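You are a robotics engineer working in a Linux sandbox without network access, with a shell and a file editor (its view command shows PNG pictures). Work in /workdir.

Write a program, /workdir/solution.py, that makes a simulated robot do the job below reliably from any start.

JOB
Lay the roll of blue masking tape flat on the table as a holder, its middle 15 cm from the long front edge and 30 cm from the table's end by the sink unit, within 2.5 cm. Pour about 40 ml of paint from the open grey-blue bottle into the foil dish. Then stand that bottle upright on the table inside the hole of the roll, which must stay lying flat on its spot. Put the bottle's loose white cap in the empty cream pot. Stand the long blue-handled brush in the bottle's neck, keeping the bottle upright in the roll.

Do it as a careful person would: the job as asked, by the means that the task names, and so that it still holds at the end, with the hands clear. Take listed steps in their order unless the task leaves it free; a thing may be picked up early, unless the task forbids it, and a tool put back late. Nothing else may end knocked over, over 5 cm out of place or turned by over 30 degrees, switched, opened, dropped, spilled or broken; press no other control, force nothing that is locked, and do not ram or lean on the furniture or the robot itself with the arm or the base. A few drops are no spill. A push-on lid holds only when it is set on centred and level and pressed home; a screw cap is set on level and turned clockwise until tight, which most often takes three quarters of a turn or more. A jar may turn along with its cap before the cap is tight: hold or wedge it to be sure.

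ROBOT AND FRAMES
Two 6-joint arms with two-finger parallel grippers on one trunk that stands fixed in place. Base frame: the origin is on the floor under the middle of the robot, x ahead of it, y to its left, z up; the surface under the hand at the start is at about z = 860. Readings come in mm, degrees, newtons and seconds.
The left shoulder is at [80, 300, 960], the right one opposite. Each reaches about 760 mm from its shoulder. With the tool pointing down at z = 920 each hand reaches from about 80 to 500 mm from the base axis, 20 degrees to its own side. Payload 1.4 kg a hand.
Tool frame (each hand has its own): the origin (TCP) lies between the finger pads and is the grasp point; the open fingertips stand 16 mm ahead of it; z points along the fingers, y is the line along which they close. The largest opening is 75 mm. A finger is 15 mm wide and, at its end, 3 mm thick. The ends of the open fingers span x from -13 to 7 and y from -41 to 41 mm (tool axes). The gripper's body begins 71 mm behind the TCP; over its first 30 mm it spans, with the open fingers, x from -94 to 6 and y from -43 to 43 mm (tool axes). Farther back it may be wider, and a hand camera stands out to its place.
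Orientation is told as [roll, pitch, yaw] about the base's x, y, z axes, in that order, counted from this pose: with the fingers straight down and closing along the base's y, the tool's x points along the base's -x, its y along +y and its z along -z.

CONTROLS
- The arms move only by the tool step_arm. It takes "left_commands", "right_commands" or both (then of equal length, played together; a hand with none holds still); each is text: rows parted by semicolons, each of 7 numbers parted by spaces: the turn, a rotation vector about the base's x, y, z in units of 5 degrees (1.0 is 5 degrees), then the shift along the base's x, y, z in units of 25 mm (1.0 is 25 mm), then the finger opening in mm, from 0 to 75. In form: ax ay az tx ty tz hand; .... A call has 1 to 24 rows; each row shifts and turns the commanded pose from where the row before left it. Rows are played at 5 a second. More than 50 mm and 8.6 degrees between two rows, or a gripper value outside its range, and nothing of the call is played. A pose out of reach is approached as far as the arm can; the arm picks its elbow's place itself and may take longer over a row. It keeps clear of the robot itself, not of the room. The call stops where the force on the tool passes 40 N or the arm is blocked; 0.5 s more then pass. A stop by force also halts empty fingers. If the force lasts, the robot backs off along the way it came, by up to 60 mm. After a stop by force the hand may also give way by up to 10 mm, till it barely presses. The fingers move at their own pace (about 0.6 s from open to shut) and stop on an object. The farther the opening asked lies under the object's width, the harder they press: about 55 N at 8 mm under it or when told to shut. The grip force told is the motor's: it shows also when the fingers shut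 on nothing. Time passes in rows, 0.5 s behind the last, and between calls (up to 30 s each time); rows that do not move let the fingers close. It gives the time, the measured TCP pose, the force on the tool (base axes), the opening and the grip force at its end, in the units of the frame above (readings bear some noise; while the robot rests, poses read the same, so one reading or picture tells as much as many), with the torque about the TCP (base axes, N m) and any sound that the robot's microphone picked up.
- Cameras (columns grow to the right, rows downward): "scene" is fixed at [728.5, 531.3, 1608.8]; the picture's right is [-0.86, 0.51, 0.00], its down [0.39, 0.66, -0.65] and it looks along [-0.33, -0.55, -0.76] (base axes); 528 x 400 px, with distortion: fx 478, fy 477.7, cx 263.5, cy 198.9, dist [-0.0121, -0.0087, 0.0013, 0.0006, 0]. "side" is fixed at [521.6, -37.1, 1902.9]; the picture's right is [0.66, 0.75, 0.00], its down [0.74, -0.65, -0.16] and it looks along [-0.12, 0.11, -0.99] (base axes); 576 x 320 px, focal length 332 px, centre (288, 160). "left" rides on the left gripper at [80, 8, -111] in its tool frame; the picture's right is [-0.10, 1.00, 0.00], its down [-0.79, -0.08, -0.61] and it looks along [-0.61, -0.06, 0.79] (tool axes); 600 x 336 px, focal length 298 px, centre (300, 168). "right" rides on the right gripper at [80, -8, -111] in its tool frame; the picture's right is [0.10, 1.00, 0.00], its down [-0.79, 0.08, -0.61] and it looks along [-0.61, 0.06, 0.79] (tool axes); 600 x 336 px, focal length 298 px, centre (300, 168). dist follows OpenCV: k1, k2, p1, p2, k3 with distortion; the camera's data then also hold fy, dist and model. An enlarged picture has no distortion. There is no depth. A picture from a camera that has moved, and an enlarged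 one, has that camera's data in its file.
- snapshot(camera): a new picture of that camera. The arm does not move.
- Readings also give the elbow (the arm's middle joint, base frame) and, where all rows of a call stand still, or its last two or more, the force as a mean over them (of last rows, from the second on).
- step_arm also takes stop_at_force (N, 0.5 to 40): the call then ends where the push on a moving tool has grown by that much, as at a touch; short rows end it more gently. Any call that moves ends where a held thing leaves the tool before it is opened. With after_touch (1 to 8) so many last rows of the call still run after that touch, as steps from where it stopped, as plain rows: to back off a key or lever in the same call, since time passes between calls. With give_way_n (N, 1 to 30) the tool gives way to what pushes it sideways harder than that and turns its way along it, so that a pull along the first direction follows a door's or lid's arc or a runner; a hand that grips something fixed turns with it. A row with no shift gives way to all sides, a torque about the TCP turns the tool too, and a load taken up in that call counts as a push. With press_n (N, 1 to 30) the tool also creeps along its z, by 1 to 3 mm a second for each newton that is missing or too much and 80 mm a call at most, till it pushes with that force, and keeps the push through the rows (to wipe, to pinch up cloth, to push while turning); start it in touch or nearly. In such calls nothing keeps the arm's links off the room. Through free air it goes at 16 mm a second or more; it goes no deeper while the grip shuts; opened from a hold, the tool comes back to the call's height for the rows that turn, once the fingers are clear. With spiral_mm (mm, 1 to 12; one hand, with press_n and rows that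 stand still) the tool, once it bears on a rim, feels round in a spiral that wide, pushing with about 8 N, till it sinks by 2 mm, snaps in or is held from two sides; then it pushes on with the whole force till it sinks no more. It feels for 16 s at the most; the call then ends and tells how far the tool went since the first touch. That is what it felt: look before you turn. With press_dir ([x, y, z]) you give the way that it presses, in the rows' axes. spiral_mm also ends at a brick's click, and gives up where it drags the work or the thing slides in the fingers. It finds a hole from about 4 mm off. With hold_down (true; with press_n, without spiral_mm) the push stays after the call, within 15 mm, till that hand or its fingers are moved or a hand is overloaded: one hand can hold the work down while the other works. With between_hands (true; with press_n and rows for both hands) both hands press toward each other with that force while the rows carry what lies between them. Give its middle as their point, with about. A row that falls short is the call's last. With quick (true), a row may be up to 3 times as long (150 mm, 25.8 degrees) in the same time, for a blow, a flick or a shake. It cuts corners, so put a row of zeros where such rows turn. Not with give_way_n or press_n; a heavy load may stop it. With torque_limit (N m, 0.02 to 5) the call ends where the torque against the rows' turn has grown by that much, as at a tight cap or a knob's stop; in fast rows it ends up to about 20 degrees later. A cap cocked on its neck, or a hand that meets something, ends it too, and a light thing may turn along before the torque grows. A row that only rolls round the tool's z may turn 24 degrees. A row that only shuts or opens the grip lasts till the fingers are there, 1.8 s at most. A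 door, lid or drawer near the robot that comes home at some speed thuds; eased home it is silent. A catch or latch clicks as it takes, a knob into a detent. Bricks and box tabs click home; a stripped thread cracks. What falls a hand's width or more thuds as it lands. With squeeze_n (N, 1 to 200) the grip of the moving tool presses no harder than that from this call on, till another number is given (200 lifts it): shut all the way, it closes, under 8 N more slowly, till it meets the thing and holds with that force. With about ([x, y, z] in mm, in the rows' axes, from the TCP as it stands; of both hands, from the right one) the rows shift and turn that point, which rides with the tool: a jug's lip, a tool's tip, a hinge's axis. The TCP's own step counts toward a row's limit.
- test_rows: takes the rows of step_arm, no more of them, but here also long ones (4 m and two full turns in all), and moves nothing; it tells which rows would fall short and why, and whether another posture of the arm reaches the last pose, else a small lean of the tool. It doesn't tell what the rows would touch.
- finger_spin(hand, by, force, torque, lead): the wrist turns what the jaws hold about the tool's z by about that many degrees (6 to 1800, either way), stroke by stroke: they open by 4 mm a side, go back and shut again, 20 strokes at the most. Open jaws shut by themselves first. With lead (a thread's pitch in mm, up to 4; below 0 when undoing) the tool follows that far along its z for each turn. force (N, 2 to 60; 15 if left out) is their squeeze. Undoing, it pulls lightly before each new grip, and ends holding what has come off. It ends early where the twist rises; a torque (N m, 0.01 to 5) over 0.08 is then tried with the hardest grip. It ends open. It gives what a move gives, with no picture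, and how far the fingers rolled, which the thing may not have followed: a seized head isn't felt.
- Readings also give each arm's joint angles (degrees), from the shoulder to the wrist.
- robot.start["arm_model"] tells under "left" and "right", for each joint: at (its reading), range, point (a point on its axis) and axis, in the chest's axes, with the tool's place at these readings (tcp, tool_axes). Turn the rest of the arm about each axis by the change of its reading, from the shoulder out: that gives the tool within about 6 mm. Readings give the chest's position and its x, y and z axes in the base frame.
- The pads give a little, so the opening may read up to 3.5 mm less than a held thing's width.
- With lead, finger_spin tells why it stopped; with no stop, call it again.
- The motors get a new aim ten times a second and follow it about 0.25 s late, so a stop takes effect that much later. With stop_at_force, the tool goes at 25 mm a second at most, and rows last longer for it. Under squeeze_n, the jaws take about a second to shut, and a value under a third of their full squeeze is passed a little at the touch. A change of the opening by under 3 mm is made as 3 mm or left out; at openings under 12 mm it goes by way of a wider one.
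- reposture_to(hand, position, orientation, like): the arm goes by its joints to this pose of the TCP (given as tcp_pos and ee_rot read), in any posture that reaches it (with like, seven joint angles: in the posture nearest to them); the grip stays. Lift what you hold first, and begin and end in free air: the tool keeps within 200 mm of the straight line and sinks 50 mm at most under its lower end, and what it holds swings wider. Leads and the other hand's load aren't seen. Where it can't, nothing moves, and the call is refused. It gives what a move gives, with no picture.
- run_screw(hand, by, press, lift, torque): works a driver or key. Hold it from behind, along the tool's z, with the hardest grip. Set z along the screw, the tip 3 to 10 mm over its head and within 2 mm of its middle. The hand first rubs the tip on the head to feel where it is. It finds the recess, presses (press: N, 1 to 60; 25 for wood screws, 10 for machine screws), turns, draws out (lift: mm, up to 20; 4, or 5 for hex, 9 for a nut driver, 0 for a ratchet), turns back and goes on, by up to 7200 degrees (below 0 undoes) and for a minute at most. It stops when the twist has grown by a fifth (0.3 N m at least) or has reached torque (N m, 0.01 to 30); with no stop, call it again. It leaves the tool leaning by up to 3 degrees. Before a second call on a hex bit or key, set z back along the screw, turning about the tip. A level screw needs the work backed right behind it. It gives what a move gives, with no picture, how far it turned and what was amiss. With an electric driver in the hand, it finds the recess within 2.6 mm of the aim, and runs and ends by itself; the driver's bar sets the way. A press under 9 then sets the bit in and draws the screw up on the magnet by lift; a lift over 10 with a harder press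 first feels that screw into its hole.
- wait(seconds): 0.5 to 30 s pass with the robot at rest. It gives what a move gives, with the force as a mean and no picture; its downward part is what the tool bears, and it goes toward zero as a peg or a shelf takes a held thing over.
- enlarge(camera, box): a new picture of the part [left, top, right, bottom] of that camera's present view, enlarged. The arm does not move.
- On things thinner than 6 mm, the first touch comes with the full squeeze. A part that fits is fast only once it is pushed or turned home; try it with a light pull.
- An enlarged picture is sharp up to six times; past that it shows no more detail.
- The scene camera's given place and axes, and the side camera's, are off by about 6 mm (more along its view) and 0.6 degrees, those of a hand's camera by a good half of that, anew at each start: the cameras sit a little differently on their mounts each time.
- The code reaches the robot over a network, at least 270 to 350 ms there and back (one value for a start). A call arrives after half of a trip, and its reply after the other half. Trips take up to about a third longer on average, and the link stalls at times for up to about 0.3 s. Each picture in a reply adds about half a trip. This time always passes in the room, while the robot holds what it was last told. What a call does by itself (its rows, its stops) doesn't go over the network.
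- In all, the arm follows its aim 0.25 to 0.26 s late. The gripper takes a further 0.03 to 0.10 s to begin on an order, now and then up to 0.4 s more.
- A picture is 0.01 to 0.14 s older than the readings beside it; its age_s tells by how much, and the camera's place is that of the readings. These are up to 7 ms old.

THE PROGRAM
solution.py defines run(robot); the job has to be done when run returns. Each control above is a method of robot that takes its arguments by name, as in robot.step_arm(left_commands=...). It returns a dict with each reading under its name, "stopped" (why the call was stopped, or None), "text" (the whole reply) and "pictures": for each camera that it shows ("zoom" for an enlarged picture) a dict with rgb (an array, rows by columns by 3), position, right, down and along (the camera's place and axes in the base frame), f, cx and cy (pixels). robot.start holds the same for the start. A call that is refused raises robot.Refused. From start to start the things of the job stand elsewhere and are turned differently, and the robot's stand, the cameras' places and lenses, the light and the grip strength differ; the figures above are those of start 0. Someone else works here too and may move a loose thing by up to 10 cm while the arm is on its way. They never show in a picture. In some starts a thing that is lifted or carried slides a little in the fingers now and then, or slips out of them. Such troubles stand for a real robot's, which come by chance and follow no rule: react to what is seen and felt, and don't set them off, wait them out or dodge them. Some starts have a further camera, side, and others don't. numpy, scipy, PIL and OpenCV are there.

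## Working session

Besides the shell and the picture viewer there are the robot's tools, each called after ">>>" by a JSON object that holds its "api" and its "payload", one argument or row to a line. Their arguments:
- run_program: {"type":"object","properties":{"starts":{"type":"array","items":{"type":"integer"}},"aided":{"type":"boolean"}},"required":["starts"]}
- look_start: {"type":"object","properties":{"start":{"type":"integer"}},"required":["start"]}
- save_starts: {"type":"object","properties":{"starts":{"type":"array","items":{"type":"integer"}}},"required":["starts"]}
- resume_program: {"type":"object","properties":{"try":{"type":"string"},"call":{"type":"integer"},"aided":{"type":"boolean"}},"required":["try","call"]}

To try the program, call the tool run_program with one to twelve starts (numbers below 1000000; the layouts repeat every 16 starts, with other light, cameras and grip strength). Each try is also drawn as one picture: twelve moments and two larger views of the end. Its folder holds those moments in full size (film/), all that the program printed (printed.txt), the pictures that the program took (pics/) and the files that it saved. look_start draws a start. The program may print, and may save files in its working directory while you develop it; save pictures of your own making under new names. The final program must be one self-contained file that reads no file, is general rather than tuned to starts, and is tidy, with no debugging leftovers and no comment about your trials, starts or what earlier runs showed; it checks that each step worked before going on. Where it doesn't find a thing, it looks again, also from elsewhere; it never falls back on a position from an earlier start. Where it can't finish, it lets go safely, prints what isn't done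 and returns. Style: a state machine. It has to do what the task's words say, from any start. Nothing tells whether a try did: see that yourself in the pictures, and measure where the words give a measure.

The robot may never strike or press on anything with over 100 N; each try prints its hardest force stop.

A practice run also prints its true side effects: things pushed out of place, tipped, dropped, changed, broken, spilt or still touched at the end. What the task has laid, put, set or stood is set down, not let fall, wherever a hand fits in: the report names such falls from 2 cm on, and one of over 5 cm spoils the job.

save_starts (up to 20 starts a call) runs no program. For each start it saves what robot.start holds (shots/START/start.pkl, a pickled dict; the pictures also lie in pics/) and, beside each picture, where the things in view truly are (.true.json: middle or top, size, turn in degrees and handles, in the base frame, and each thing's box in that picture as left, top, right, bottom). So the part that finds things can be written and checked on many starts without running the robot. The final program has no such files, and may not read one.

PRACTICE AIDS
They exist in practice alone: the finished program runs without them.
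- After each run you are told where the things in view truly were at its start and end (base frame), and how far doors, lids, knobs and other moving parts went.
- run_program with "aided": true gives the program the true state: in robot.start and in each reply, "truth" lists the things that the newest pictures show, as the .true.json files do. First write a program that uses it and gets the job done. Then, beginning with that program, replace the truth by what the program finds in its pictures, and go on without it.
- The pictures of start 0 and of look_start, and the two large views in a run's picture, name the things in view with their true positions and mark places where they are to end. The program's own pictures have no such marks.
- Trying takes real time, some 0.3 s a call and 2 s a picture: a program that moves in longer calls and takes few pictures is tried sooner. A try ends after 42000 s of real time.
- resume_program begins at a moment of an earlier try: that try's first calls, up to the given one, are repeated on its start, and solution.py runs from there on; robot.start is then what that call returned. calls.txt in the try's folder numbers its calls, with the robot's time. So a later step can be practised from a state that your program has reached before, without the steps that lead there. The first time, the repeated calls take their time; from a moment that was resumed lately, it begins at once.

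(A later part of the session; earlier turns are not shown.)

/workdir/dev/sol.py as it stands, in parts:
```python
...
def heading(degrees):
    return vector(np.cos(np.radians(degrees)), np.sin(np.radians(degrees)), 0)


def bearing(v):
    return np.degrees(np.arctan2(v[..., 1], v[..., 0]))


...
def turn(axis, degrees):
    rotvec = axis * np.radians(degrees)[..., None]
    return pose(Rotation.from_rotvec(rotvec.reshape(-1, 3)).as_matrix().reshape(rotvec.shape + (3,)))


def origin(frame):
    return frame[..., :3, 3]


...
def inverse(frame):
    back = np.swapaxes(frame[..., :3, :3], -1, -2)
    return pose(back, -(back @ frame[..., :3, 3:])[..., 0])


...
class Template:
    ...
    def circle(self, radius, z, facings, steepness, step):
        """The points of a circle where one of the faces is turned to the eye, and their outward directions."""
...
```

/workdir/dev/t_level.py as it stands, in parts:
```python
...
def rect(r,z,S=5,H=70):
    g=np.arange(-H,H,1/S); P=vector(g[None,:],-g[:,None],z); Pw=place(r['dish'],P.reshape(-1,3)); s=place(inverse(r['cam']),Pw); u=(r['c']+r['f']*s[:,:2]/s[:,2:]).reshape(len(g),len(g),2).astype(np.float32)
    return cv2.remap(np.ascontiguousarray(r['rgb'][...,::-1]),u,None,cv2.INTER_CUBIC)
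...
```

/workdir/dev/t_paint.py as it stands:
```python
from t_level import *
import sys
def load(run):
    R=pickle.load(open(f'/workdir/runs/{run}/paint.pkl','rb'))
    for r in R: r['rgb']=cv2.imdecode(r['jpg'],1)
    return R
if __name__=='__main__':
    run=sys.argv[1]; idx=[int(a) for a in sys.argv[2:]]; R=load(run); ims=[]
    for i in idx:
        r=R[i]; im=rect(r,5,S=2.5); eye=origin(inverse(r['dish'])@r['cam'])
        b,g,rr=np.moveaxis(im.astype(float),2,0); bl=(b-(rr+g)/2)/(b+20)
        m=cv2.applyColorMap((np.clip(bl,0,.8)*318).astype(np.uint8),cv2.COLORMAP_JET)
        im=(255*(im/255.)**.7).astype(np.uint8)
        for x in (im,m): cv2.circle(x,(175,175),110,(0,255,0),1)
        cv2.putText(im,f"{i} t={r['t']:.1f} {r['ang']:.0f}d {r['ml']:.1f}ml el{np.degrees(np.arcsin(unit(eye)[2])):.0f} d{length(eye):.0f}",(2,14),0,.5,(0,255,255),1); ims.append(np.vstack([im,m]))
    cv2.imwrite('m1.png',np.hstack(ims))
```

>>> {"api": "run_program", "payload": {
  "starts": [177,182,183,185,186,187,188,189,190,191],
  "aided": true
}}

```text
start 177: the program ran to its end; ended at 745 s after 306 calls; force stops 0; side effects: none; picture: runs/019_start177/film.png
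truly, at the start (base frame, mm): masking tape middle [613.0, 251.0, 872.0], turned 76.0 degrees; steel table top [930.0, -300.0, 860.0], turned -180.0 degrees; paint bottle middle [510.0, -187.0, 933.0], turned 20.0 degrees; foil dish middle [624.0, -187.0, 872.0], turned -82.0 degrees; paint bottle cap middle [550.0, 0.0, 868.0], turned -180.0 degrees; mixing pot middle [690.0, -57.0, 890.0], turned 59.0 degrees; art brush middle [645.0, -351.0, 865.0], turned 160.0 degrees; paint blue top [510.0, -187.0, 864.0], turned 20.0 degrees; glue stick middle [790.0, -320.0, 904.0], turned -90.0 degrees; glue stick cap middle [790.0, -320.0, 943.0], turned -90.0 degrees; flower painting middle [805.0, 320.0, 860.0], turned -169.0 degrees; rubber stamp middle [790.0, -420.0, 899.0], turned -102.0 degrees; blunt pencil middle [808.0, -222.0, 864.0], turned -91.0 degrees; blunt pencil middle [821.0, -258.0, 864.0], turned -82.0 degrees; sun painting middle [820.0, 205.0, 860.0], turned 172.0 degrees; blunt pencil middle [828.0, -191.0, 864.0], turned -97.0 degrees
truly, at the end (base frame, mm): masking tape middle [624.0, 100.0, 872.0], turned 59.0 degrees; steel table top [930.0, -300.0, 860.0], turned -180.0 degrees; paint bottle middle [626.0, 100.0, 933.0], turned 27.0 degrees; foil dish middle [624.0, -187.0, 872.0], turned -82.0 degrees; paint bottle cap middle [698.0, -54.0, 872.0], turned 157.0 degrees; mixing pot middle [690.0, -57.0, 890.0], turned 58.0 degrees; art brush middle [622.0, 98.0, 976.0], turned 8.0 degrees; paint blue top [626.0, 100.0, 864.0], turned 27.0 degrees
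truly, parts that move: turntable plate turns from 0 (shut) to 360 (open) degrees: 0 at the start, 0 to 0 on the way, 0 at the end; ink pad lid turns from 0 (shut) to 115 (open) degrees: -0 at the start, -0 to -0 on the way, -0 at the end
The job is done.
ml=40.5/40.5

start 182: the program ran to its end; ended at 756 s after 318 calls; force stops 0; side effects: none; picture: runs/019_start182/film.png
truly, at the start (base frame, mm): masking tape middle [584.0, 164.0, 872.0], turned 163.0 degrees; steel table top [880.0, -350.0, 860.0], turned -180.0 degrees; paint bottle middle [516.0, -145.0, 933.0], turned 18.0 degrees; foil dish middle [588.0, -272.0, 872.0], turned -89.0 degrees; paint bottle cap middle [500.0, -50.0, 868.0], turned -180.0 degrees; mixing pot middle [637.0, -80.0, 890.0], turned 12.0 degrees; art brush middle [557.0, -448.0, 865.0], turned 126.0 degrees; paint blue top [516.0, -145.0, 864.0], turned 18.0 degrees; glue stick middle [740.0, -370.0, 904.0], turned -90.0 degrees; glue stick cap middle [740.0, -370.0, 943.0], turned -90.0 degrees; blunt pencil middle [758.0, -272.0, 864.0], turned -91.0 degrees; flower painting middle [755.0, 270.0, 860.0], turned -169.0 degrees; blunt pencil middle [771.0, -308.0, 864.0], turned -82.0 degrees; blunt pencil middle [778.0, -241.0, 864.0], turned -97.0 degrees; rubber stamp middle [740.0, -470.0, 899.0], turned -102.0 degrees; blank card middle [762.0, -155.0, 860.0], turned -173.0 degrees
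truly, at the end (base frame, mm): masking tape middle [574.0, 49.0, 872.0], turned 146.0 degrees; steel table top [880.0, -350.0, 860.0], turned -180.0 degrees; paint bottle middle [577.0, 48.0, 933.0], turned 25.0 degrees; foil dish middle [588.0, -272.0, 872.0], turned -89.0 degrees; paint bottle cap middle [645.0, -77.0, 872.0], turned 165.0 degrees; mixing pot middle [637.0, -80.0, 890.0], turned 12.0 degrees; art brush middle [577.0, 48.0, 975.0], turned -145.0 degrees; paint blue top [577.0, 48.0, 864.0], turned 25.0 degrees
truly, parts that move: turntable plate turns from 0 (shut) to 360 (open) degrees: 0 at the start, 0 to 0 on the way, 0 at the end; ink pad lid turns from 0 (shut) to 115 (open) degrees: -0 at the start, -0 to -0 on the way, -0 at the end
Setback while trying to pour the paint into the dish: stopped in row 7 (right hand): the held thing left the t
Setback while trying to stand the brush in the bottle: the brush has been moved
The job is done.
ml=48.8/48.8

start 183: the program ran to its end; ended at 723 s after 318 calls; force stops 0; side effects: none; picture: runs/019_start183/film.png
truly, at the start (base frame, mm): masking tape middle [516.0, 238.0, 872.0], turned -156.0 degrees; steel table top [830.0, -250.0, 860.0], turned -180.0 degrees; paint bottle middle [486.0, -36.0, 933.0], turned -140.0 degrees; foil dish middle [520.0, -150.0, 872.0], turned -180.0 degrees; paint bottle cap middle [450.0, 50.0, 868.0], turned -180.0 degrees; mixing pot middle [581.0, -23.0, 890.0], turned 14.0 degrees; art brush middle [499.0, -355.0, 865.0], turned 14.0 degrees; paint blue top [486.0, -36.0, 864.0], turned -140.0 degrees; glue stick middle [690.0, -270.0, 904.0], turned -90.0 degrees; rubber stamp middle [690.0, -370.0, 899.0],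 turned -102.0 degrees; glue stick cap middle [690.0, -270.0, 943.0], turned -90.0 degrees; flower painting middle [705.0, 370.0, 860.0], turned -169.0 degrees; sun painting middle [720.0, 255.0, 860.0], turned 172.0 degrees; blunt pencil middle [721.0, -208.0, 864.0], turned -82.0 degrees; blunt pencil middle [708.0, -172.0, 864.0], turned -91.0 degrees; blank card middle [705.0, 139.0, 860.0], turned -176.0 degrees
truly, at the end (base frame, mm): masking tape middle [521.0, 150.0, 872.0], turned -166.0 degrees; steel table top [830.0, -250.0, 860.0], turned -180.0 degrees; paint bottle middle [521.0, 145.0, 933.0], turned -123.0 degrees; foil dish middle [519.0, -149.0, 872.0], turned 178.0 degrees; paint bottle cap middle [587.0, -18.0, 872.0], turned 169.0 degrees; mixing pot middle [581.0, -23.0, 890.0], turned 14.0 degrees; art brush middle [523.0, 145.0, 976.0], turned -160.0 degrees; paint blue top [521.0, 145.0, 864.0], turned -123.0 degrees; glue stick cap middle [690.0, -270.0, 943.0], turned -90.0 degrees; glue stick middle [690.0, -270.0, 904.0], turned -90.0 degrees; rubber stamp middle [690.0, -370.0, 899.0], turned -102.0 degrees
truly, parts that move: turntable plate turns from 0 (shut) to 360 (open) degrees: 0 at the start, 0 to 0 on the way, 0 at the end; ink pad lid turns from 0 (shut) to 115 (open) degrees: -0 at the start, -0 to -0 on the way, -0 at the end
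Setback while trying to stand the brush in the bottle: stopped in row 19 (right hand): the held thing left the
The job is done.
ml=51.7/51.7

start 185: the program ran to its end; ended at 701 s after 304 calls; force stops 0; side effects: none; picture: runs/019_start185/film.png
truly, at the start (base frame, mm): masking tape middle [476.0, 151.0, 872.0], turned 164.0 degrees; steel table top [880.0, -350.0, 860.0], turned -180.0 degrees; paint bottle middle [558.0, -88.0, 933.0], turned -84.0 degrees; foil dish middle [480.0, -303.0, 872.0], turned -114.0 degrees; paint bottle cap middle [500.0, -50.0, 868.0], turned -180.0 degrees; mixing pot middle [623.0, -192.0, 890.0], turned 141.0 degrees; art brush middle [576.0, -434.0, 865.0], turned 165.0 degrees; paint blue top [558.0, -88.0, 864.0], turned -84.0 degrees; glue stick middle [740.0, -370.0, 904.0], turned -90.0 degrees; glue stick cap middle [740.0, -370.0, 943.0], turned -90.0 degrees; blunt pencil middle [758.0, -272.0, 864.0], turned -91.0 degrees; flower painting middle [755.0, 270.0, 860.0], turned -169.0 degrees; blunt pencil middle [771.0, -308.0, 864.0], turned -82.0 degrees; blunt pencil middle [778.0, -241.0, 864.0], turned -97.0 degrees; rubber stamp middle [740.0, -470.0, 899.0], turned -102.0 degrees; blank card middle [762.0, -155.0, 860.0], turned -173.0 degrees
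truly, at the end (base frame, mm): masking tape middle [572.0, 49.0, 872.0], turned 165.0 degrees; steel table top [880.0, -350.0, 860.0], turned -180.0 degrees; paint bottle middle [575.0, 46.0, 933.0], turned -75.0 degrees; foil dish middle [480.0, -303.0, 872.0], turned -114.0 degrees; paint bottle cap middle [629.0, -191.0, 872.0], turned 158.0 degrees; mixing pot middle [620.0, -195.0, 890.0], turned 129.0 degrees; art brush middle [575.0, 42.0, 976.0], turned 108.0 degrees; paint blue top [575.0, 46.0, 864.0], turned -75.0 degrees
truly, parts that move: turntable plate turns from 0 (shut) to 360 (open) degrees: 0 at the start, 0 to 0 on the way, 0 at the end; ink pad lid turns from 0 (shut) to 115 (open) degrees: -0 at the start, -0 to -0 on the way, -0 at the end
The job is done.
ml=51.0/51.0

start 186: the program ran to its end; ended at 611 s after 278 calls; force stops 0; side effects: none; picture: runs/019_start186/film.png
truly, at the start (base frame, mm): masking tape middle [624.0, 265.0, 872.0], turned 95.0 degrees; steel table top [880.0, -300.0, 860.0], turned -180.0 degrees; paint bottle middle [494.0, -63.0, 933.0], turned 89.0 degrees; foil dish middle [523.0, -222.0, 872.0], turned 178.0 degrees; paint bottle cap middle [500.0, 0.0, 868.0], turned -180.0 degrees; mixing pot middle [648.0, -78.0, 890.0], turned 154.0 degrees; art brush middle [510.0, -343.0, 865.0], turned 168.0 degrees; paint blue top [494.0, -63.0, 864.0], turned 89.0 degrees; glue stick middle [740.0, -320.0, 904.0], turned -90.0 degrees; glue stick cap middle [740.0, -320.0, 943.0], turned -90.0 degrees; flower painting middle [755.0, 320.0, 860.0], turned -169.0 degrees; rubber stamp middle [740.0, -420.0, 899.0], turned -102.0 degrees; blunt pencil middle [758.0, -222.0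, 864.0], turned -91.0 degrees; blunt pencil middle [771.0, -258.0, 864.0], turned -82.0 degrees; sun painting middle [770.0, 205.0, 860.0], turned 172.0 degrees; blunt pencil middle [778.0, -191.0, 864.0], turned -97.0 degrees
truly, at the end (base frame, mm): masking tape middle [572.0, 101.0, 872.0], turned 83.0 degrees; steel table top [880.0, -300.0, 860.0], turned -180.0 degrees; paint bottle middle [572.0, 102.0, 933.0], turned 93.0 degrees; foil dish middle [523.0, -222.0, 872.0], turned 178.0 degrees; paint bottle cap middle [657.0, -79.0, 872.0], turned 177.0 degrees; mixing pot middle [648.0, -78.0, 890.0], turned 154.0 degrees; art brush middle [572.0, 101.0, 975.0], turned -135.0 degrees; paint blue top [572.0, 102.0, 864.0], turned 93.0 degrees
truly, parts that move: turntable plate turns from 0 (shut) to 360 (open) degrees: 0 at the start, 0 to 0 on the way, 0 at the end; ink pad lid turns from 0 (shut) to 115 (open) degrees: -0 at the start, -0 to -0 on the way, -0 at the end
The job is done.
ml=53.9/53.9

start 187: the program ran to its end; ended at 5 s after 13 calls; force stops 0; side effects: none; picture: runs/019_start187/film.png
truly, at the start (base frame, mm): masking tape middle [622.0, 227.0, 872.0], turned 171.0 degrees; steel table top [880.0, -300.0, 860.0], turned -180.0 degrees; paint bottle middle [501.0, -66.0, 933.0], turned 74.0 degrees; foil dish middle [570.0, -200.0, 872.0], turned -180.0 degrees; paint bottle cap middle [500.0, 0.0, 868.0], turned -180.0 degrees; mixing pot middle [651.0, -89.0, 890.0], turned -8.0 degrees; art brush middle [489.0, -396.0, 865.0], turned 77.0 degrees; paint blue top [501.0, -66.0, 864.0], turned 74.0 degrees; glue stick middle [740.0, -320.0, 904.0], turned -90.0 degrees; glue stick cap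 middle [740.0, -320.0, 943.0], turned -90.0 degrees; flower painting middle [755.0, 320.0, 860.0], turned -169.0 degrees; rubber stamp middle [740.0, -420.0, 899.0], turned -102.0 degrees; blunt pencil middle [758.0, -222.0, 864.0], turned -91.0 degrees; blunt pencil middle [771.0, -258.0, 864.0], turned -82.0 degrees; sun painting middle [770.0, 205.0, 860.0], turned 172.0 degrees; blunt pencil middle [778.0, -191.0, 864.0], turned -97.0 degrees
truly, at the end (base frame, mm): masking tape middle [622.0, 227.0, 872.0], turned 171.0 degrees; steel table top [880.0, -300.0, 860.0], turned -180.0 degrees; paint bottle middle [501.0, -66.0, 933.0], turned 74.0 degrees; foil dish middle [570.0, -200.0, 872.0], turned -180.0 degrees; paint bottle cap middle [500.0, 0.0, 868.0], turned -180.0 degrees; mixing pot middle [651.0, -89.0, 890.0], turned -8.0 degrees; art brush middle [489.0, -396.0, 865.0], turned 77.0 degrees; paint blue top [501.0, -66.0, 864.0], turned 74.0 degrees; glue stick middle [740.0, -320.0, 904.0], turned -90.0 degrees; glue stick cap middle [740.0, -320.0, 943.0], turned -90.0 degrees; flower painting middle [755.0, 320.0, 860.0], turned -169.0 degrees; rubber stamp middle [740.0, -420.0, 899.0], turned -102.0 degrees; blunt pencil middle [758.0, -222.0, 864.0], turned -91.0 degrees; blunt pencil middle [771.0, -258.0, 864.0], turned -82.0 degrees; sun painting middle [770.0, 205.0, 860.0], turned 172.0 degrees; blunt pencil middle [778.0, -191.0, 864.0], turned -97.0 degrees
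k while trying to put everything down: 75.1 is not a number from 0 to 75
Setback while trying to put everything down: 75.1 is not a number from 0 to 75
Setback while trying to put everything down: 75.1 is not a number from 0 to 75
Setback while trying to put everything down: 75.1 is not a number from 0 to 75
Setback while trying to put everything down: 75.1 is not a number from 0 to 75
Not done: find the things; lay the tape roll on its spot; pour the paint into the dish; stand the bottle in th
ml=0.0/0.0

start 188: the program ran to its end; ended at 555 s after 260 calls; force stops 0; side effects: none; picture: runs/019_start188/film.png
truly, at the start (base frame, mm): masking tape middle [454.0, 247.0, 872.0], turned -19.0 degrees; paint bottle middle [493.0, -113.0, 933.0], turned 165.0 degrees; foil dish middle [540.0, -265.0, 872.0], turned -2.0 degrees; paint bottle cap middle [450.0, -50.0, 868.0], turned -180.0 degrees; mixing pot middle [596.0, -129.0, 890.0], turned 168.0 degrees; art brush middle [401.0, -408.0, 865.0], turned 106.0 degrees; paint blue top [493.0, -113.0, 864.0], turned 165.0 degrees; glue stick middle [690.0, -370.0, 904.0], turned -90.0 degrees; glue stick cap middle [690.0, -370.0, 943.0], turned -90.0 degrees; blunt pencil middle [708.0, -272.0, 864.0], turned -91.0 degrees; blunt pencil middle [721.0, -308.0, 864.0], turned -82.0 degrees; blunt pencil middle [728.0, -241.0, 864.0], turned -97.0 degrees; rubber stamp middle [690.0, -470.0, 899.0], turned -102.0 degrees; blank card middle [712.0, -155.0, 860.0], turned -173.0 degrees; flower painting middle [705.0, 270.0, 860.0], turned -169.0 degrees; blank card middle [728.0, -58.0, 860.0], turned 175.0 degrees
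truly, at the end (base frame, mm): masking tape middle [521.0, 49.0, 872.0], turned -36.0 degrees; steel table top [830.0, -350.0, 860.0], turned -180.0 degrees; paint bottle middle [523.0, 50.0, 933.0], turned 177.0 degrees; foil dish middle [540.0, -265.0, 872.0], turned -2.0 degrees; paint bottle cap middle [604.0, -128.0, 872.0], turned 163.0 degrees; mixing pot middle [596.0, -129.0, 890.0], turned 168.0 degrees; art brush middle [519.0, 49.0, 976.0], turned 6.0 degrees; paint blue top [523.0, 50.0, 864.0], turned 177.0 degrees; glue stick cap middle [690.0, -370.0, 943.0], turned -90.0 degrees; glue stick middle [690.0, -370.0, 904.0], turned -90.0 degrees
truly, parts that move: ink pad lid turns from 0 (shut) to 115 (open) degrees: -0 at the start, -0 to -0 on the way, -0 at the end; turntable plate turns from 0 (shut) to 360 (open) degrees: 0 at the start, 0 to 0 on the way, 0 at the end
The job is done.
ml=51.7/51.7

start 189: the program ran to its end; ended at 613 s after 265 calls; force stops 0; side effects: none; picture: runs/019_start189/film.png
truly, at the start (base frame, mm): masking tape middle [489.0, 287.0, 872.0], turned -115.0 degrees; steel table top [880.0, -300.0, 860.0], turned -180.0 degrees; paint bottle middle [527.0, -74.0, 933.0], turned -85.0 degrees; foil dish middle [537.0, -222.0, 872.0], turned 80.0 degrees; paint bottle cap middle [500.0, 0.0, 868.0], turned -180.0 degrees; mixing pot middle [643.0, -82.0, 890.0], turned -70.0 degrees; art brush middle [520.0, -403.0, 865.0], turned 139.0 degrees; paint blue top [527.0, -74.0, 864.0], turned -85.0 degrees; glue stick middle [740.0, -320.0, 904.0], turned -90.0 degrees; glue stick cap middle [740.0, -320.0, 943.0], turned -90.0 degrees; rubber stamp middle [740.0, -420.0, 899.0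], turned -102.0 degrees; blunt pencil middle [758.0, -222.0, 864.0], turned -91.0 degrees; blunt pencil middle [771.0, -258.0, 864.0], turned -82.0 degrees; blunt pencil middle [778.0, -191.0, 864.0], turned -97.0 degrees; blank card middle [762.0, -105.0, 860.0], turned -173.0 degrees; wooden plaque middle [760.0, -540.0, 864.0], turned -180.0 degrees
truly, at the end (base frame, mm): masking tape middle [572.0, 101.0, 872.0], turned -156.0 degrees; steel table top [880.0, -300.0, 860.0], turned -180.0 degrees; paint bottle middle [575.0, 102.0, 933.0], turned -77.0 degrees; foil dish middle [537.0, -222.0, 872.0], turned 80.0 degrees; paint bottle cap middle [648.0, -78.0, 872.0], turned 160.0 degrees; mixing pot middle [643.0, -82.0, 890.0], turned -70.0 degrees; art brush middle [577.0, 101.0, 976.0], turned -124.0 degrees; paint blue top [575.0, 102.0, 864.0], turned -77.0 degrees
truly, parts that move: turntable plate turns from 0 (shut) to 360 (open) degrees: 0 at the start, 0 to 0 on the way, 0 at the end; ink pad lid turns from 0 (shut) to 115 (open) degrees: -0 at the start, -0 to -0 on the way, -0 at the end
The job is done.
ml=51.0/51.0

start 190: the program ran to its end; ended at 4 s after 13 calls; force stops 0; side effects: none; picture: runs/019_start190/film.png
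truly, at the start (base frame, mm): masking tape middle [499.0, 252.0, 872.0], turned 170.0 degrees; steel table top [830.0, -300.0, 860.0], turned -180.0 degrees; paint bottle middle [413.0, -76.0, 933.0], turned -66.0 degrees; foil dish middle [533.0, -214.0, 872.0], turned 113.0 degrees; paint bottle cap middle [450.0, 0.0, 868.0], turned -180.0 degrees; mixing pot middle [585.0, -43.0, 890.0], turned -111.0 degrees; art brush middle [485.0, -371.0, 865.0], turned -177.0 degrees; paint blue top [413.0, -76.0, 864.0], turned -66.0 degrees; glue stick middle [690.0, -320.0, 904.0], turned -90.0 degrees; glue stick cap middle [690.0, -320.0, 943.0], turned -90.0 degrees; flower painting middle [705.0, 320.0, 860.0], turned -169.0 degrees; blunt pencil middle [708.0, -222.0, 864.0], turned -91.0 degrees; rubber stamp middle [690.0, -420.0, 899.0], turned -102.0 degrees; blunt pencil middle [721.0, -258.0, 864.0], turned -82.0 degrees; sun painting middle [720.0, 205.0, 860.0], turned 172.0 degrees; blunt pencil middle [728.0, -191.0, 864.0], turned -97.0 degrees
truly, at the end (base frame, mm): masking tape middle [499.0, 252.0, 872.0], turned 170.0 degrees; steel table top [830.0, -300.0, 860.0], turned -180.0 degrees; paint bottle middle [413.0, -76.0, 933.0], turned -66.0 degrees; foil dish middle [533.0, -214.0, 872.0], turned 113.0 degrees; paint bottle cap middle [450.0, 0.0, 868.0], turned -180.0 degrees; mixing pot middle [585.0, -43.0, 890.0], turned -111.0 degrees; art brush middle [485.0, -371.0, 865.0], turned -177.0 degrees; paint blue top [413.0, -76.0, 864.0], turned -66.0 degrees; glue stick middle [690.0, -320.0, 904.0], turned -90.0 degrees; glue stick cap middle [690.0, -320.0, 943.0], turned -90.0 degrees; flower painting middle [705.0, 320.0, 860.0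], turned -169.0 degrees; blunt pencil middle [708.0, -222.0, 864.0], turned -91.0 degrees; rubber stamp middle [690.0, -420.0, 899.0], turned -102.0 degrees; blunt pencil middle [721.0, -258.0, 864.0], turned -82.0 degrees; sun painting middle [720.0, 205.0, 860.0], turned 172.0 degrees; blunt pencil middle [728.0, -191.0, 864.0], turned -97.0 degrees
k while trying to put everything down: 75.1 is not a number from 0 to 75
Setback while trying to put everything down: 75.1 is not a number from 0 to 75
Setback while trying to put everything down: 75.1 is not a number from 0 to 75
Setback while trying to put everything down: 75.1 is not a number from 0 to 75
Setback while trying to put everything down: 75.1 is not a number from 0 to 75
Not done: find the things; lay the tape roll on its spot; pour the paint into the dish; stand the bottle in th
ml=0.0/0.0

start 191: the program ran to its end; ended at 575 s after 260 calls; force stops 0; side effects: none; picture: runs/019_start191/film.png
truly, at the start (base frame, mm): masking tape middle [556.0, 311.0, 872.0], turned -162.0 degrees; steel table top [830.0, -300.0, 860.0], turned -180.0 degrees; paint bottle middle [403.0, -99.0, 933.0], turned 121.0 degrees; foil dish middle [520.0, -200.0, 872.0], turned -180.0 degrees; paint bottle cap middle [450.0, 0.0, 868.0], turned -180.0 degrees; mixing pot middle [562.0, -74.0, 890.0], turned -164.0 degrees; art brush middle [506.0, -365.0, 865.0], turned 140.0 degrees; paint blue top [403.0, -99.0, 864.0], turned 121.0 degrees; glue stick middle [690.0, -320.0, 904.0], turned -90.0 degrees; glue stick cap middle [690.0, -320.0, 943.0], turned -90.0 degrees; rubber stamp middle [690.0, -420.0, 899.0], turned -102.0 degrees; blunt pencil middle [708.0, -222.0, 864.0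], turned -91.0 degrees; blunt pencil middle [721.0, -258.0, 864.0], turned -82.0 degrees; blunt pencil middle [728.0, -191.0, 864.0], turned -97.0 degrees; blank card middle [712.0, -105.0, 860.0], turned -173.0 degrees; wooden plaque middle [710.0, -540.0, 864.0], turned -180.0 degrees
truly, at the end (base frame, mm): masking tape middle [517.0, 108.0, 872.0], turned -178.0 degrees; steel table top [830.0, -300.0, 860.0], turned -180.0 degrees; paint bottle middle [516.0, 110.0, 933.0], turned 135.0 degrees; foil dish middle [520.0, -200.0, 872.0], turned 180.0 degrees; paint bottle cap middle [571.0, -75.0, 872.0], turned 141.0 degrees; mixing pot middle [562.0, -75.0, 890.0], turned -164.0 degrees; art brush middle [515.0, 110.0, 975.0], turned -131.0 degrees; paint blue top [516.0, 110.0, 864.0], turned 135.0 degrees; glue stick cap middle [690.0, -320.0, 943.0], turned -90.0 degrees; glue stick middle [690.0, -320.0, 904.0], turned -90.0 degrees; rubber stamp middle [690.0, -420.0, 899.0], turned -102.0 degrees
truly, parts that move: turntable plate turns from 0 (shut) to 360 (open) degrees: 0 at the start, 0 to 0 on the way, 0 at the end; ink pad lid turns from 0 (shut) to 115 (open) degrees: -0 at the start, -0 to -0 on the way, -0 at the end
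Setback while trying to lay the tape roll on its spot: the left arm does not reach
The job is done.
ml=41.5/41.5
```

```bash
cd /workdir/dev
for s in 177 182 183 185 186 188 189 191; do echo -n "$s: "; grep "paint t" ../runs/019_start$s/out.txt | awk '{a=substr($3,7); m=substr($4,4); if (a+0>79 || m+0>0.5) printf "%s:%s ", a, m} END{print "share", substr($5,7)}'; grep "pour cpu\|inspect cpu" ../runs/019_start$s/out.txt | awk '{printf "%s ", $3}'; grep "shows_cap" ../runs/019_start$s/out.txt | awk '{print $NF}'; done
```

```text
177: 79.4:0.0 80.6:0.0 81.7:0.0 82.6:0.0 83.9:0.0 85.0:0.0 86.0:0.0 87.3:13.6 85.3:27.9 45.2:40.5 45.2:40.5 share 0.90
w=984] w=1479] True
182: 79.4:0.0 80.3:0.0 81.4:0.0 82.7:1.8 83.0:6.0 82.7:8.9 83.0:10.9 83.3:12.8 83.7:14.8 84.3:17.2 84.7:21.7 84.0:24.2 84.6:26.2 84.9:30.5 84.5:31.7 85.3:32.0 85.7:34.5 45.1:49.5 45.1:48.8 share 0.80
w=1604] w=2040] True
183: 80.3:0.0 81.1:0.0 82.2:0.0 83.6:2.8 83.6:8.8 82.8:13.0 82.6:15.2 83.1:16.2 83.8:18.6 83.8:21.1 83.8:23.6 84.4:26.8 84.4:30.9 84.1:30.7 85.0:31.9 85.7:32.2 86.3:34.2 86.6:39.3 44.9:51.7 44.9:51.7 share 0.96
w=1552] w=2035] True
185: 80.4:0.0 81.3:0.2 82.4:2.4 82.9:7.6 81.9:11.7 82.0:14.3 83.0:15.6 83.2:18.1 83.4:20.2 83.5:23.2 83.5:24.2 84.3:28.2 84.0:32.1 83.7:33.5 84.8:35.1 85.2:41.5 45.2:51.7 45.2:51.0 share 0.89
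w=1532] w=2030] True
186: 79.3:0.0 80.5:0.2 81.4:0.0 82.7:0.0 83.7:0.1 84.8:0.0 85.8:4.4 85.8:13.4 84.5:18.4 83.8:21.3 84.3:21.3 85.0:21.3 85.1:21.3 86.1:21.3 86.9:21.3 87.1:21.3 88.0:22.3 88.6:21.7 89.1:22.3 89.7:27.9 89.0:44.5 45.3:53.9 45.3:53.9 share 0.89
w=1063] w=1457] True
188: 79.2:0.0 80.1:0.0 81.5:0.0 82.2:3.3 82.2:6.4 82.8:8.7 82.8:11.3 83.1:13.4 83.6:15.3 84.0:17.7 84.3:22.2 84.0:25.8 84.0:29.8 83.9:30.7 84.5:31.3 84.9:31.3 85.9:30.8 86.4:34.0 45.0:51.7 45.0:51.7 share 0.90
w=1503] w=1832] True
189: 79.5:0.0 80.5:0.0 81.6:0.4 82.6:4.2 82.6:8.3 82.1:11.2 82.7:12.8 83.2:15.5 83.4:17.9 83.6:21.1 83.6:23.0 84.4:26.5 84.4:28.5 84.4:31.9 84.3:32.0 85.3:34.0 85.6:38.6 45.4:51.0 45.4:51.0 share 0.90
w=1647] w=2015] True
191: 79.2:0.0 80.3:0.0 81.5:0.0 82.7:0.0 83.8:0.0 84.6:0.0 86.0:7.6 85.1:17.1 83.4:20.5 83.4:22.3 84.0:23.2 84.2:27.4 83.9:30.6 83.9:31.2 84.6:30.7 85.3:34.6 44.9:41.5 44.9:41.5 share 0.90
w=1238] w=1599] True
```

```bash
cd /workdir/dev; cat > t_paint4.py <<'E'
from t_paint import *
ims=[]
for a in sys.argv[1:]:
    run,i=a.split(':'); i=int(i); r=load(glob.glob(f'/workdir/runs/{run}')[0].split('/')[-1])[i]; eye=origin(inverse(r['dish'])@r['cam']); r['dish']=r['dish']@turn(Z,bearing(eye)+90); eye=origin(inverse(r['dish'])@r['cam'])
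    S=3; im=rect(r,5,S=S,H=60); im=(255*(im/255.)**.7).astype(np.uint8)
    def pl(P,col):
        P=P+(P-eye)*((P[:,2:]-5)/(eye[2]-P[:,2:]))
        for p in P: cv2.circle(im,(int((p[0]+60)*S),int((60-p[1])*S)),1,col,-1)
    for h,col in ((4,(0,0,255)),(6.5,(0,255,0)),(9,(0,255,255))): pl((42+.75*h)*heading(np.arange(0,181,10.))+h*Z,col)
    cv2.putText(im,f"{run[-4:]} {i} {r['ang']:.0f}d {r['ml']:.1f}ml",(2,14),0,.5,(0,255,255),1); ims.append(im)
ims+=[ims[0]*0]*(-len(ims)%5)
cv2.imwrite('m1.png',np.vstack([np.hstack(ims[k:k+5]) for k in range(0,len(ims),5)]))
E
python t_paint4.py '019*188:-8' '019*188:-6' '019*188:-4' '019*188:-3' '019*188:-1' '019*177:-1' '019*191:-1' '019*182:-1' '019*183:-1' '019*189:-1'
```

```text
(no output)
```

View /workdir/dev/m1.png

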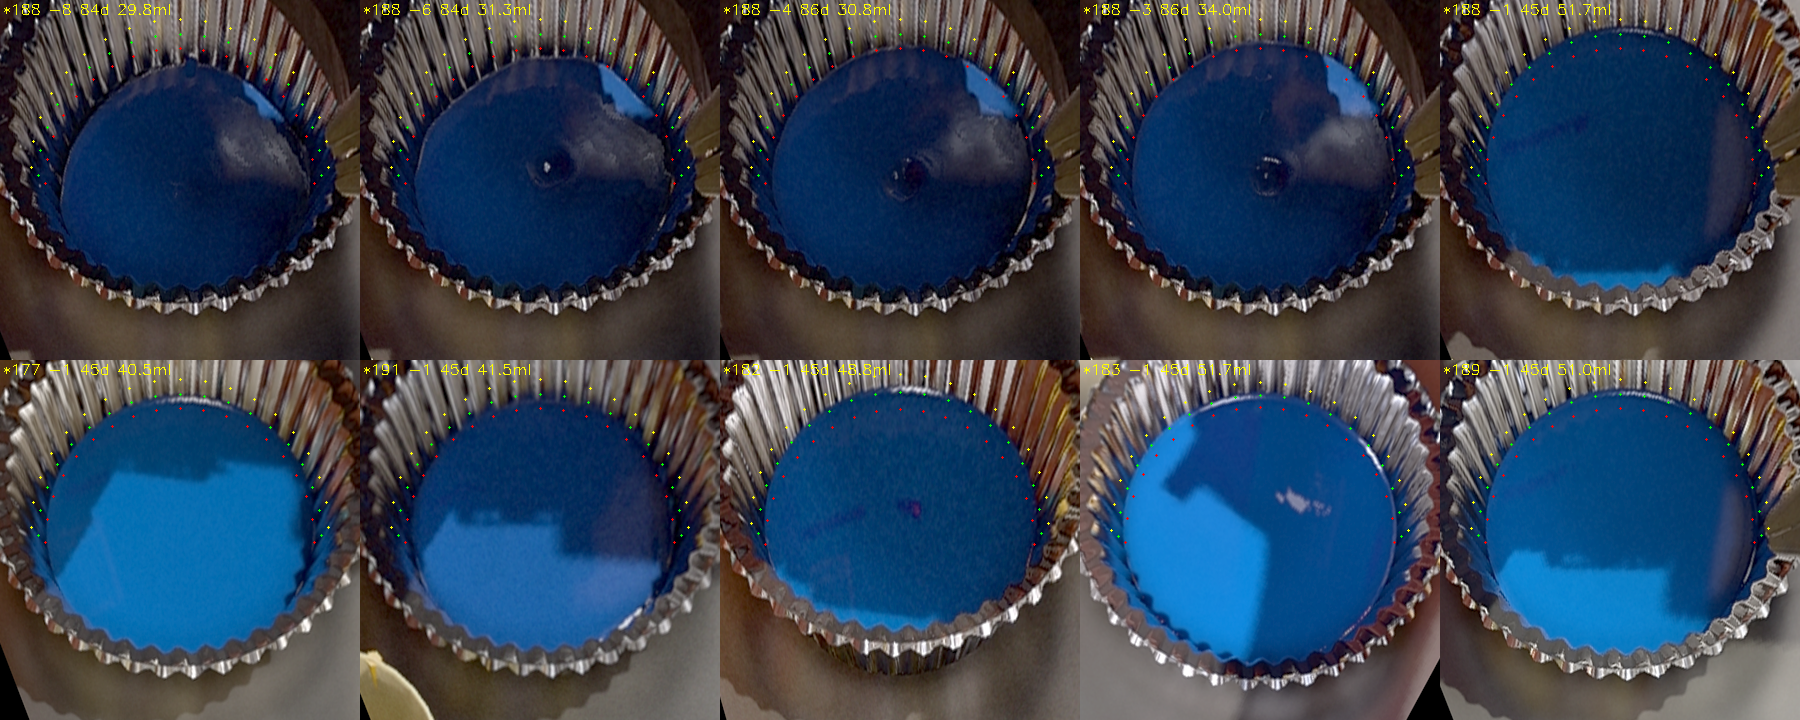

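```bash
cd /workdir/dev; wc -l parts/*.py; cat parts/90_job.py
```

```text
   129 parts/10_geometry.py
    94 parts/20_belief.py
    89 parts/30_kinematics.py
   224 parts/40_things.py
   290 parts/50_vision.py
   218 parts/55_arm.py
   234 parts/60_scene.py
   131 parts/65_planner.py
   154 parts/70_grips.py
   313 parts/75_worker.py
   263 parts/90_job.py
  2139 total
# ----------------------------------------------------------------------------------------------------
# The job
# ----------------------------------------------------------------------------------------------------

DOSE, LEAST_DOSE = 40.0, 33.0
DRY_TIP, MOST_TIP = 45.0, 100.0        # the bottle's angles between which paint may run
LEAST_YIELD = 4.5                      # ml for each further degree, once the paint runs
MOST_SETBACKS = 6                      # of each step


class State(Enum):
    SURVEY = "find the things"
    LAY_TAPE = "lay the tape roll on its spot"
    POUR = "pour the paint into the dish"
    STAND_BOTTLE = "stand the bottle in the roll"
    STOW_CAP = "put the cap in the pot"
    STAND_BRUSH = "stand the brush in the bottle"
    INSPECT = "check the result"
    RECOVER = "recover from a setback"
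    GIVE_UP = "put everything down"
    FINISHED = "finished"


def apart(first, second):
    return length((first - second)[:2])


class Dose:
    """Tracks the paint in the dish, and tells how far to tip the bottle for a thin flow."""

    def __init__(self):
        self.seen = self.flow = 0.0
        self.runs_from, self.started_at, self.farthest = DRY_TIP, np.inf, DRY_TIP

    @property
    def amount(self):
        """What is seen in the dish, or what must have run by the bottle's angle, if that is more."""
        return max(self.seen, 9 + LEAST_YIELD * (self.farthest - self.started_at))

    @property
    def reached(self):
        return self.amount >= LEAST_DOSE

    def note(self, seen, angle):
        self.seen, self.flow, self.farthest = seen, max(seen - self.seen, 0), max(self.farthest, angle)
        if seen > 9 and np.isinf(self.started_at) and angle > DRY_TIP:
            self.started_at = angle

    def next_angle(self, angle):
        """None when it is time to tip back, with what runs meanwhile."""
        self.runs_from = max(angle - 4, DRY_TIP)
        if self.amount + 1.1 * self.flow + 3 >= DOSE or angle >= MOST_TIP:
            return None
        if self.seen < 1:
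            return angle + np.interp(angle, [DRY_TIP, 68, 80], [5, 1.5, 1.1])
        return angle + np.interp(self.flow, [0, 1.5, 3.5, 6, 12], [0.7, 0.5, 0, -1, -2])


class Job:
    """The state machine.  After each state it goes on with the first step whose goal is not met."""

    def __init__(self, robot):
        self.worker = Worker(robot)
        self.scene, self.planner = self.worker.scene, self.worker.planner
        self.tape, self.bottle, self.dish, self.cap, self.pot, self.brush = self.scene.things.values()
        self.dose, self.inspected = Dose(), False
        self.setbacks = Counter()
        self.handlers = {State.SURVEY: self.survey, State.LAY_TAPE: self.lay_tape, State.POUR: self.pour,
                         State.STAND_BOTTLE: self.stand_bottle, State.STOW_CAP: self.stow_cap,
                         State.STAND_BRUSH: self.stand_brush, State.INSPECT: self.inspect,
                         State.RECOVER: self.worker.recover, State.GIVE_UP: self.give_up}

    def run(self):
        state = State.SURVEY
        while state is not State.FINISHED:
            try:
                self.handlers[state]()
            except Setback as setback:
                print(f"Setback while trying to {state.value}: {setback}")
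                self.setbacks[state] += 1
                state = State.RECOVER if self.setbacks[State.RECOVER] < MOST_SETBACKS else State.FINISHED
            else:
                state = State.FINISHED if state is State.GIVE_UP else self.next_state()
        left = self.steps_left()
        print("Not done: " + "; ".join(step.value for step in left) if left else "The job is done.")

    def next_state(self):
        left = self.steps_left()
        if not left:
            return State.FINISHED
        if self.setbacks[left[0]] < MOST_SETBACKS:
            return left[0]
        return State.GIVE_UP if self.setbacks[State.GIVE_UP] < MOST_SETBACKS else State.FINISHED

    def steps_left(self):
        surveyed = self.scene.corner.known and all(thing.known for thing in self.scene.things.values())
        goals = {State.SURVEY: surveyed,
                 State.LAY_TAPE: surveyed and self.rests_at(self.tape, self.spot, 14),
                 State.POUR: self.dose.reached,
                 State.STAND_BOTTLE: surveyed and self.rests_at(self.bottle, self.tape.middle, 25),
                 State.STOW_CAP: self.cap.carrier is self.pot,
                 State.STAND_BRUSH: self.brush.carrier is self.bottle,
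                 State.INSPECT: self.inspected}
        return [step for step, met in goals.items() if not met]

    def rests_at(self, thing, point, tolerance):
        return thing.carrier is self.scene.top and apart(thing.middle, point) < tolerance

    def confirm(self, step):
        if step in self.steps_left():
            raise Setback("it did not work")

    @property
    def spot(self):
        return place(self.scene.corner.pose(), TAPE_SPOT[None])[0]

    def survey(self):
        self.worker.survey([thing for thing in self.scene.things.values() if not thing.known])

    def on_spot(self, _, grip):
        return to_set_down(self.scene, self.tape, shift(self.spot)[None], grip)

    def lay_tape(self):
        """Lays the roll on its spot, after clearing the roll and the spot of what is in the way."""
        worker = self.worker
        for thing in (self.bottle, self.cap, self.brush):
            if thing.carrier is self.scene.top:
                if thing.distance(self.spot) < 65 or thing.distance(self.tape.middle) < 30:
                    worker.put_aside(worker.fetch(thing))
        worker.carry_and_set_down(worker.fetch(self.tape, self.on_spot), self.on_spot)
        self.confirm(State.LAY_TAPE)

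    def pour(self):
        """Pours, in one go or in several, while the other hand's camera measures the paint in the dish."""
        worker, over_dish = self.worker, partial(to_pour, self.scene)
        arm = worker.fetch(self.bottle, over_dish, self.in_roll)
        watcher, plan = self.planner.other(arm), worker.plan_for(arm, over_dish)
        worker.travel(arm, plan.way[0])
        arm.settle()
        worker.watch_load(arm, [self.dish])
        direction, spin, _ = (values[plan.index] for values in pour_ways(self.scene, arm, arm.grip_pose))

        def tips(angles):
            return tipped(self.scene, direction, spin, np.array(angles, float)) @ arm.grip_pose

        pool = np.vstack([POOL_POINTS[::67], 48 * heading(np.arange(0, 360, 30)) + 8 * Z])
        worker.go_to_see(watcher, place(self.dish.pose(), pool), [self.dish], 400, 55, beside=tips(POUR_ANGLES[2:]))
        worker.expect(watcher.view(), self.dish)
        arm.way_out = list(tips(POUR_ANGLES[:3]))
        arm.move(arm.chain.joints(tips(POUR_ANGLES[:3])), 15)
        self.measure_paint(watcher, DRY_TIP)
        for _ in range(3):
            if not self.dose.reached:
                self.pour_once(arm, watcher, tips)
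        arm.back_out()
        self.confirm(State.POUR)

    def measure_paint(self, watcher, angle):
        view = watcher.view(self.dish.outline())
        fit = self.scene.follow(view, self.dish)
        amount, share = self.scene.paint(view)
        if share < 0.45 or fit.quality < 0.2:
            raise Setback("the dish is not in plain view")
        self.dose.note(amount, angle)

    def pour_once(self, arm, watcher, tips):
        """Tips the bottle bit by bit, and tips it back just before the dose is in the dish."""
        angle = self.dose.runs_from
        arm.move(arm.chain.joints(tips(np.linspace(DRY_TIP, angle, 5))), 15)
        while (further := self.dose.next_angle(angle)) is not None:
            angle = further
            arm.drive(arm.chain.joints(tips([angle, angle])))
            self.measure_paint(watcher, angle)
        arm.move(arm.chain.joints(tips(np.linspace(angle, DRY_TIP, 5))), 25)
        arm.play(np.zeros((8, 6)))
        self.measure_paint(watcher, DRY_TIP)
        self.measure_paint(watcher, DRY_TIP)

    def in_roll(self, _, grip):
        return to_set_down(self.scene, self.bottle, self.tape.pose()[None], grip, hover=45, into=self.tape)

    def stand_bottle(self):
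        self.worker.carry_and_set_down(self.worker.fetch(self.bottle, self.in_roll), self.in_roll, [self.tape])
        self.confirm(State.STAND_BOTTLE)

    def stow_cap(self):
        worker, cap, pot, in_pot = self.worker, self.cap, self.pot, partial(into_pot, self.scene)
        arm = worker.fetch(cap, in_pot)
        plan = worker.plan_for(arm, in_pot)

        def stations():
            return in_pot(arm, arm.grip_pose).ways[plan.index]

        worker.travel(arm, plan.way[0])
        worker.expect(arm.view(), pot)
        arm.line(stations()[1])
        arm.settle(1.5)
        view = arm.view()
        worker.sees_load(arm, view)
        worker.expect(view, pot)
        before, over, down = stations()
        arm.line(over)
        arm.way_out = [before, over]
        arm.creep(down)
        if arm.miss() > 10:
            raise Setback("the cap does not get into the pot")
        worker.let_go(arm, [over, before], CAP_RELEASE)
        worker.go_to_see(arm, pot.outline(), [pot, cap], 220, 85)
        view = arm.view(pot.outline())
        if not (self.scene.follow(view, pot).good and self.scene.shows_cap_in_pot(view)):
            worker.park(*worker.arms)
            if any(self.scene.discover(eye.view(), cap, PLAIN) for eye in worker.arms):
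                raise Setback("the cap lies beside the pot")
        self.confirm(State.STOW_CAP)

    def stand_brush(self):
        worker, brush, bottle, in_neck = self.worker, self.brush, self.bottle, partial(into_bottle, self.scene)
        arm = worker.fetch(brush, in_neck)
        watcher, plan = self.planner.other(arm), worker.plan_for(arm, in_neck)

        def stations():
            return in_neck(arm, arm.grip_pose).ways[plan.index]

        worker.travel(arm, plan.way[0])
        sights = []
        for _ in range(2):
            arm.settle(1.5)
            sights.append(worker.watch_load(arm, [bottle], 20, sights, plan.way))
            arm.line(stations()[1])
        arm.settle(1.5)
        way = stations()
        arm.way_out = [way[0]]
        arm.line(way[2], 5)
        if not worker.sees_load(arm, watcher.view(brush.outline())) or length(origin(stations()[2] - way[2])) > 10:
            raise Setback("the brush has missed the neck")
        for station in way[3:-1]:
            arm.way_out.append(arm.pose())
            arm.line(station, 7)
        worker.let_go(arm, way[-1:], BRUSH_RELEASE)
        self.confirm(State.STAND_BRUSH)

    def inspect(self):
        """Looks at the roll, the bottle and the brush once more, with the hands out of the way."""
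        worker, things = self.worker, [self.tape, self.bottle, self.brush]
        arm = min(worker.arms, key=lambda arm: length(self.spot - arm.chain.root))
        worker.park(self.planner.other(arm))
        worker.go_to_see(arm, np.vstack([thing.outline() for thing in things]), things, 330, 35)
        seen = self.scene.review(arm.view())
        for thing in things:
            if thing not in seen:
                worker.find(thing)
        worker.park(*worker.arms)
        self.inspected = self.steps_left() == [State.INSPECT]

    def give_up(self):
        for arm in self.worker.arms:
            if arm.load:
                self.worker.put_aside(arm)
        self.worker.park(*self.worker.arms)


def run(robot):
    Job(robot).run()
```

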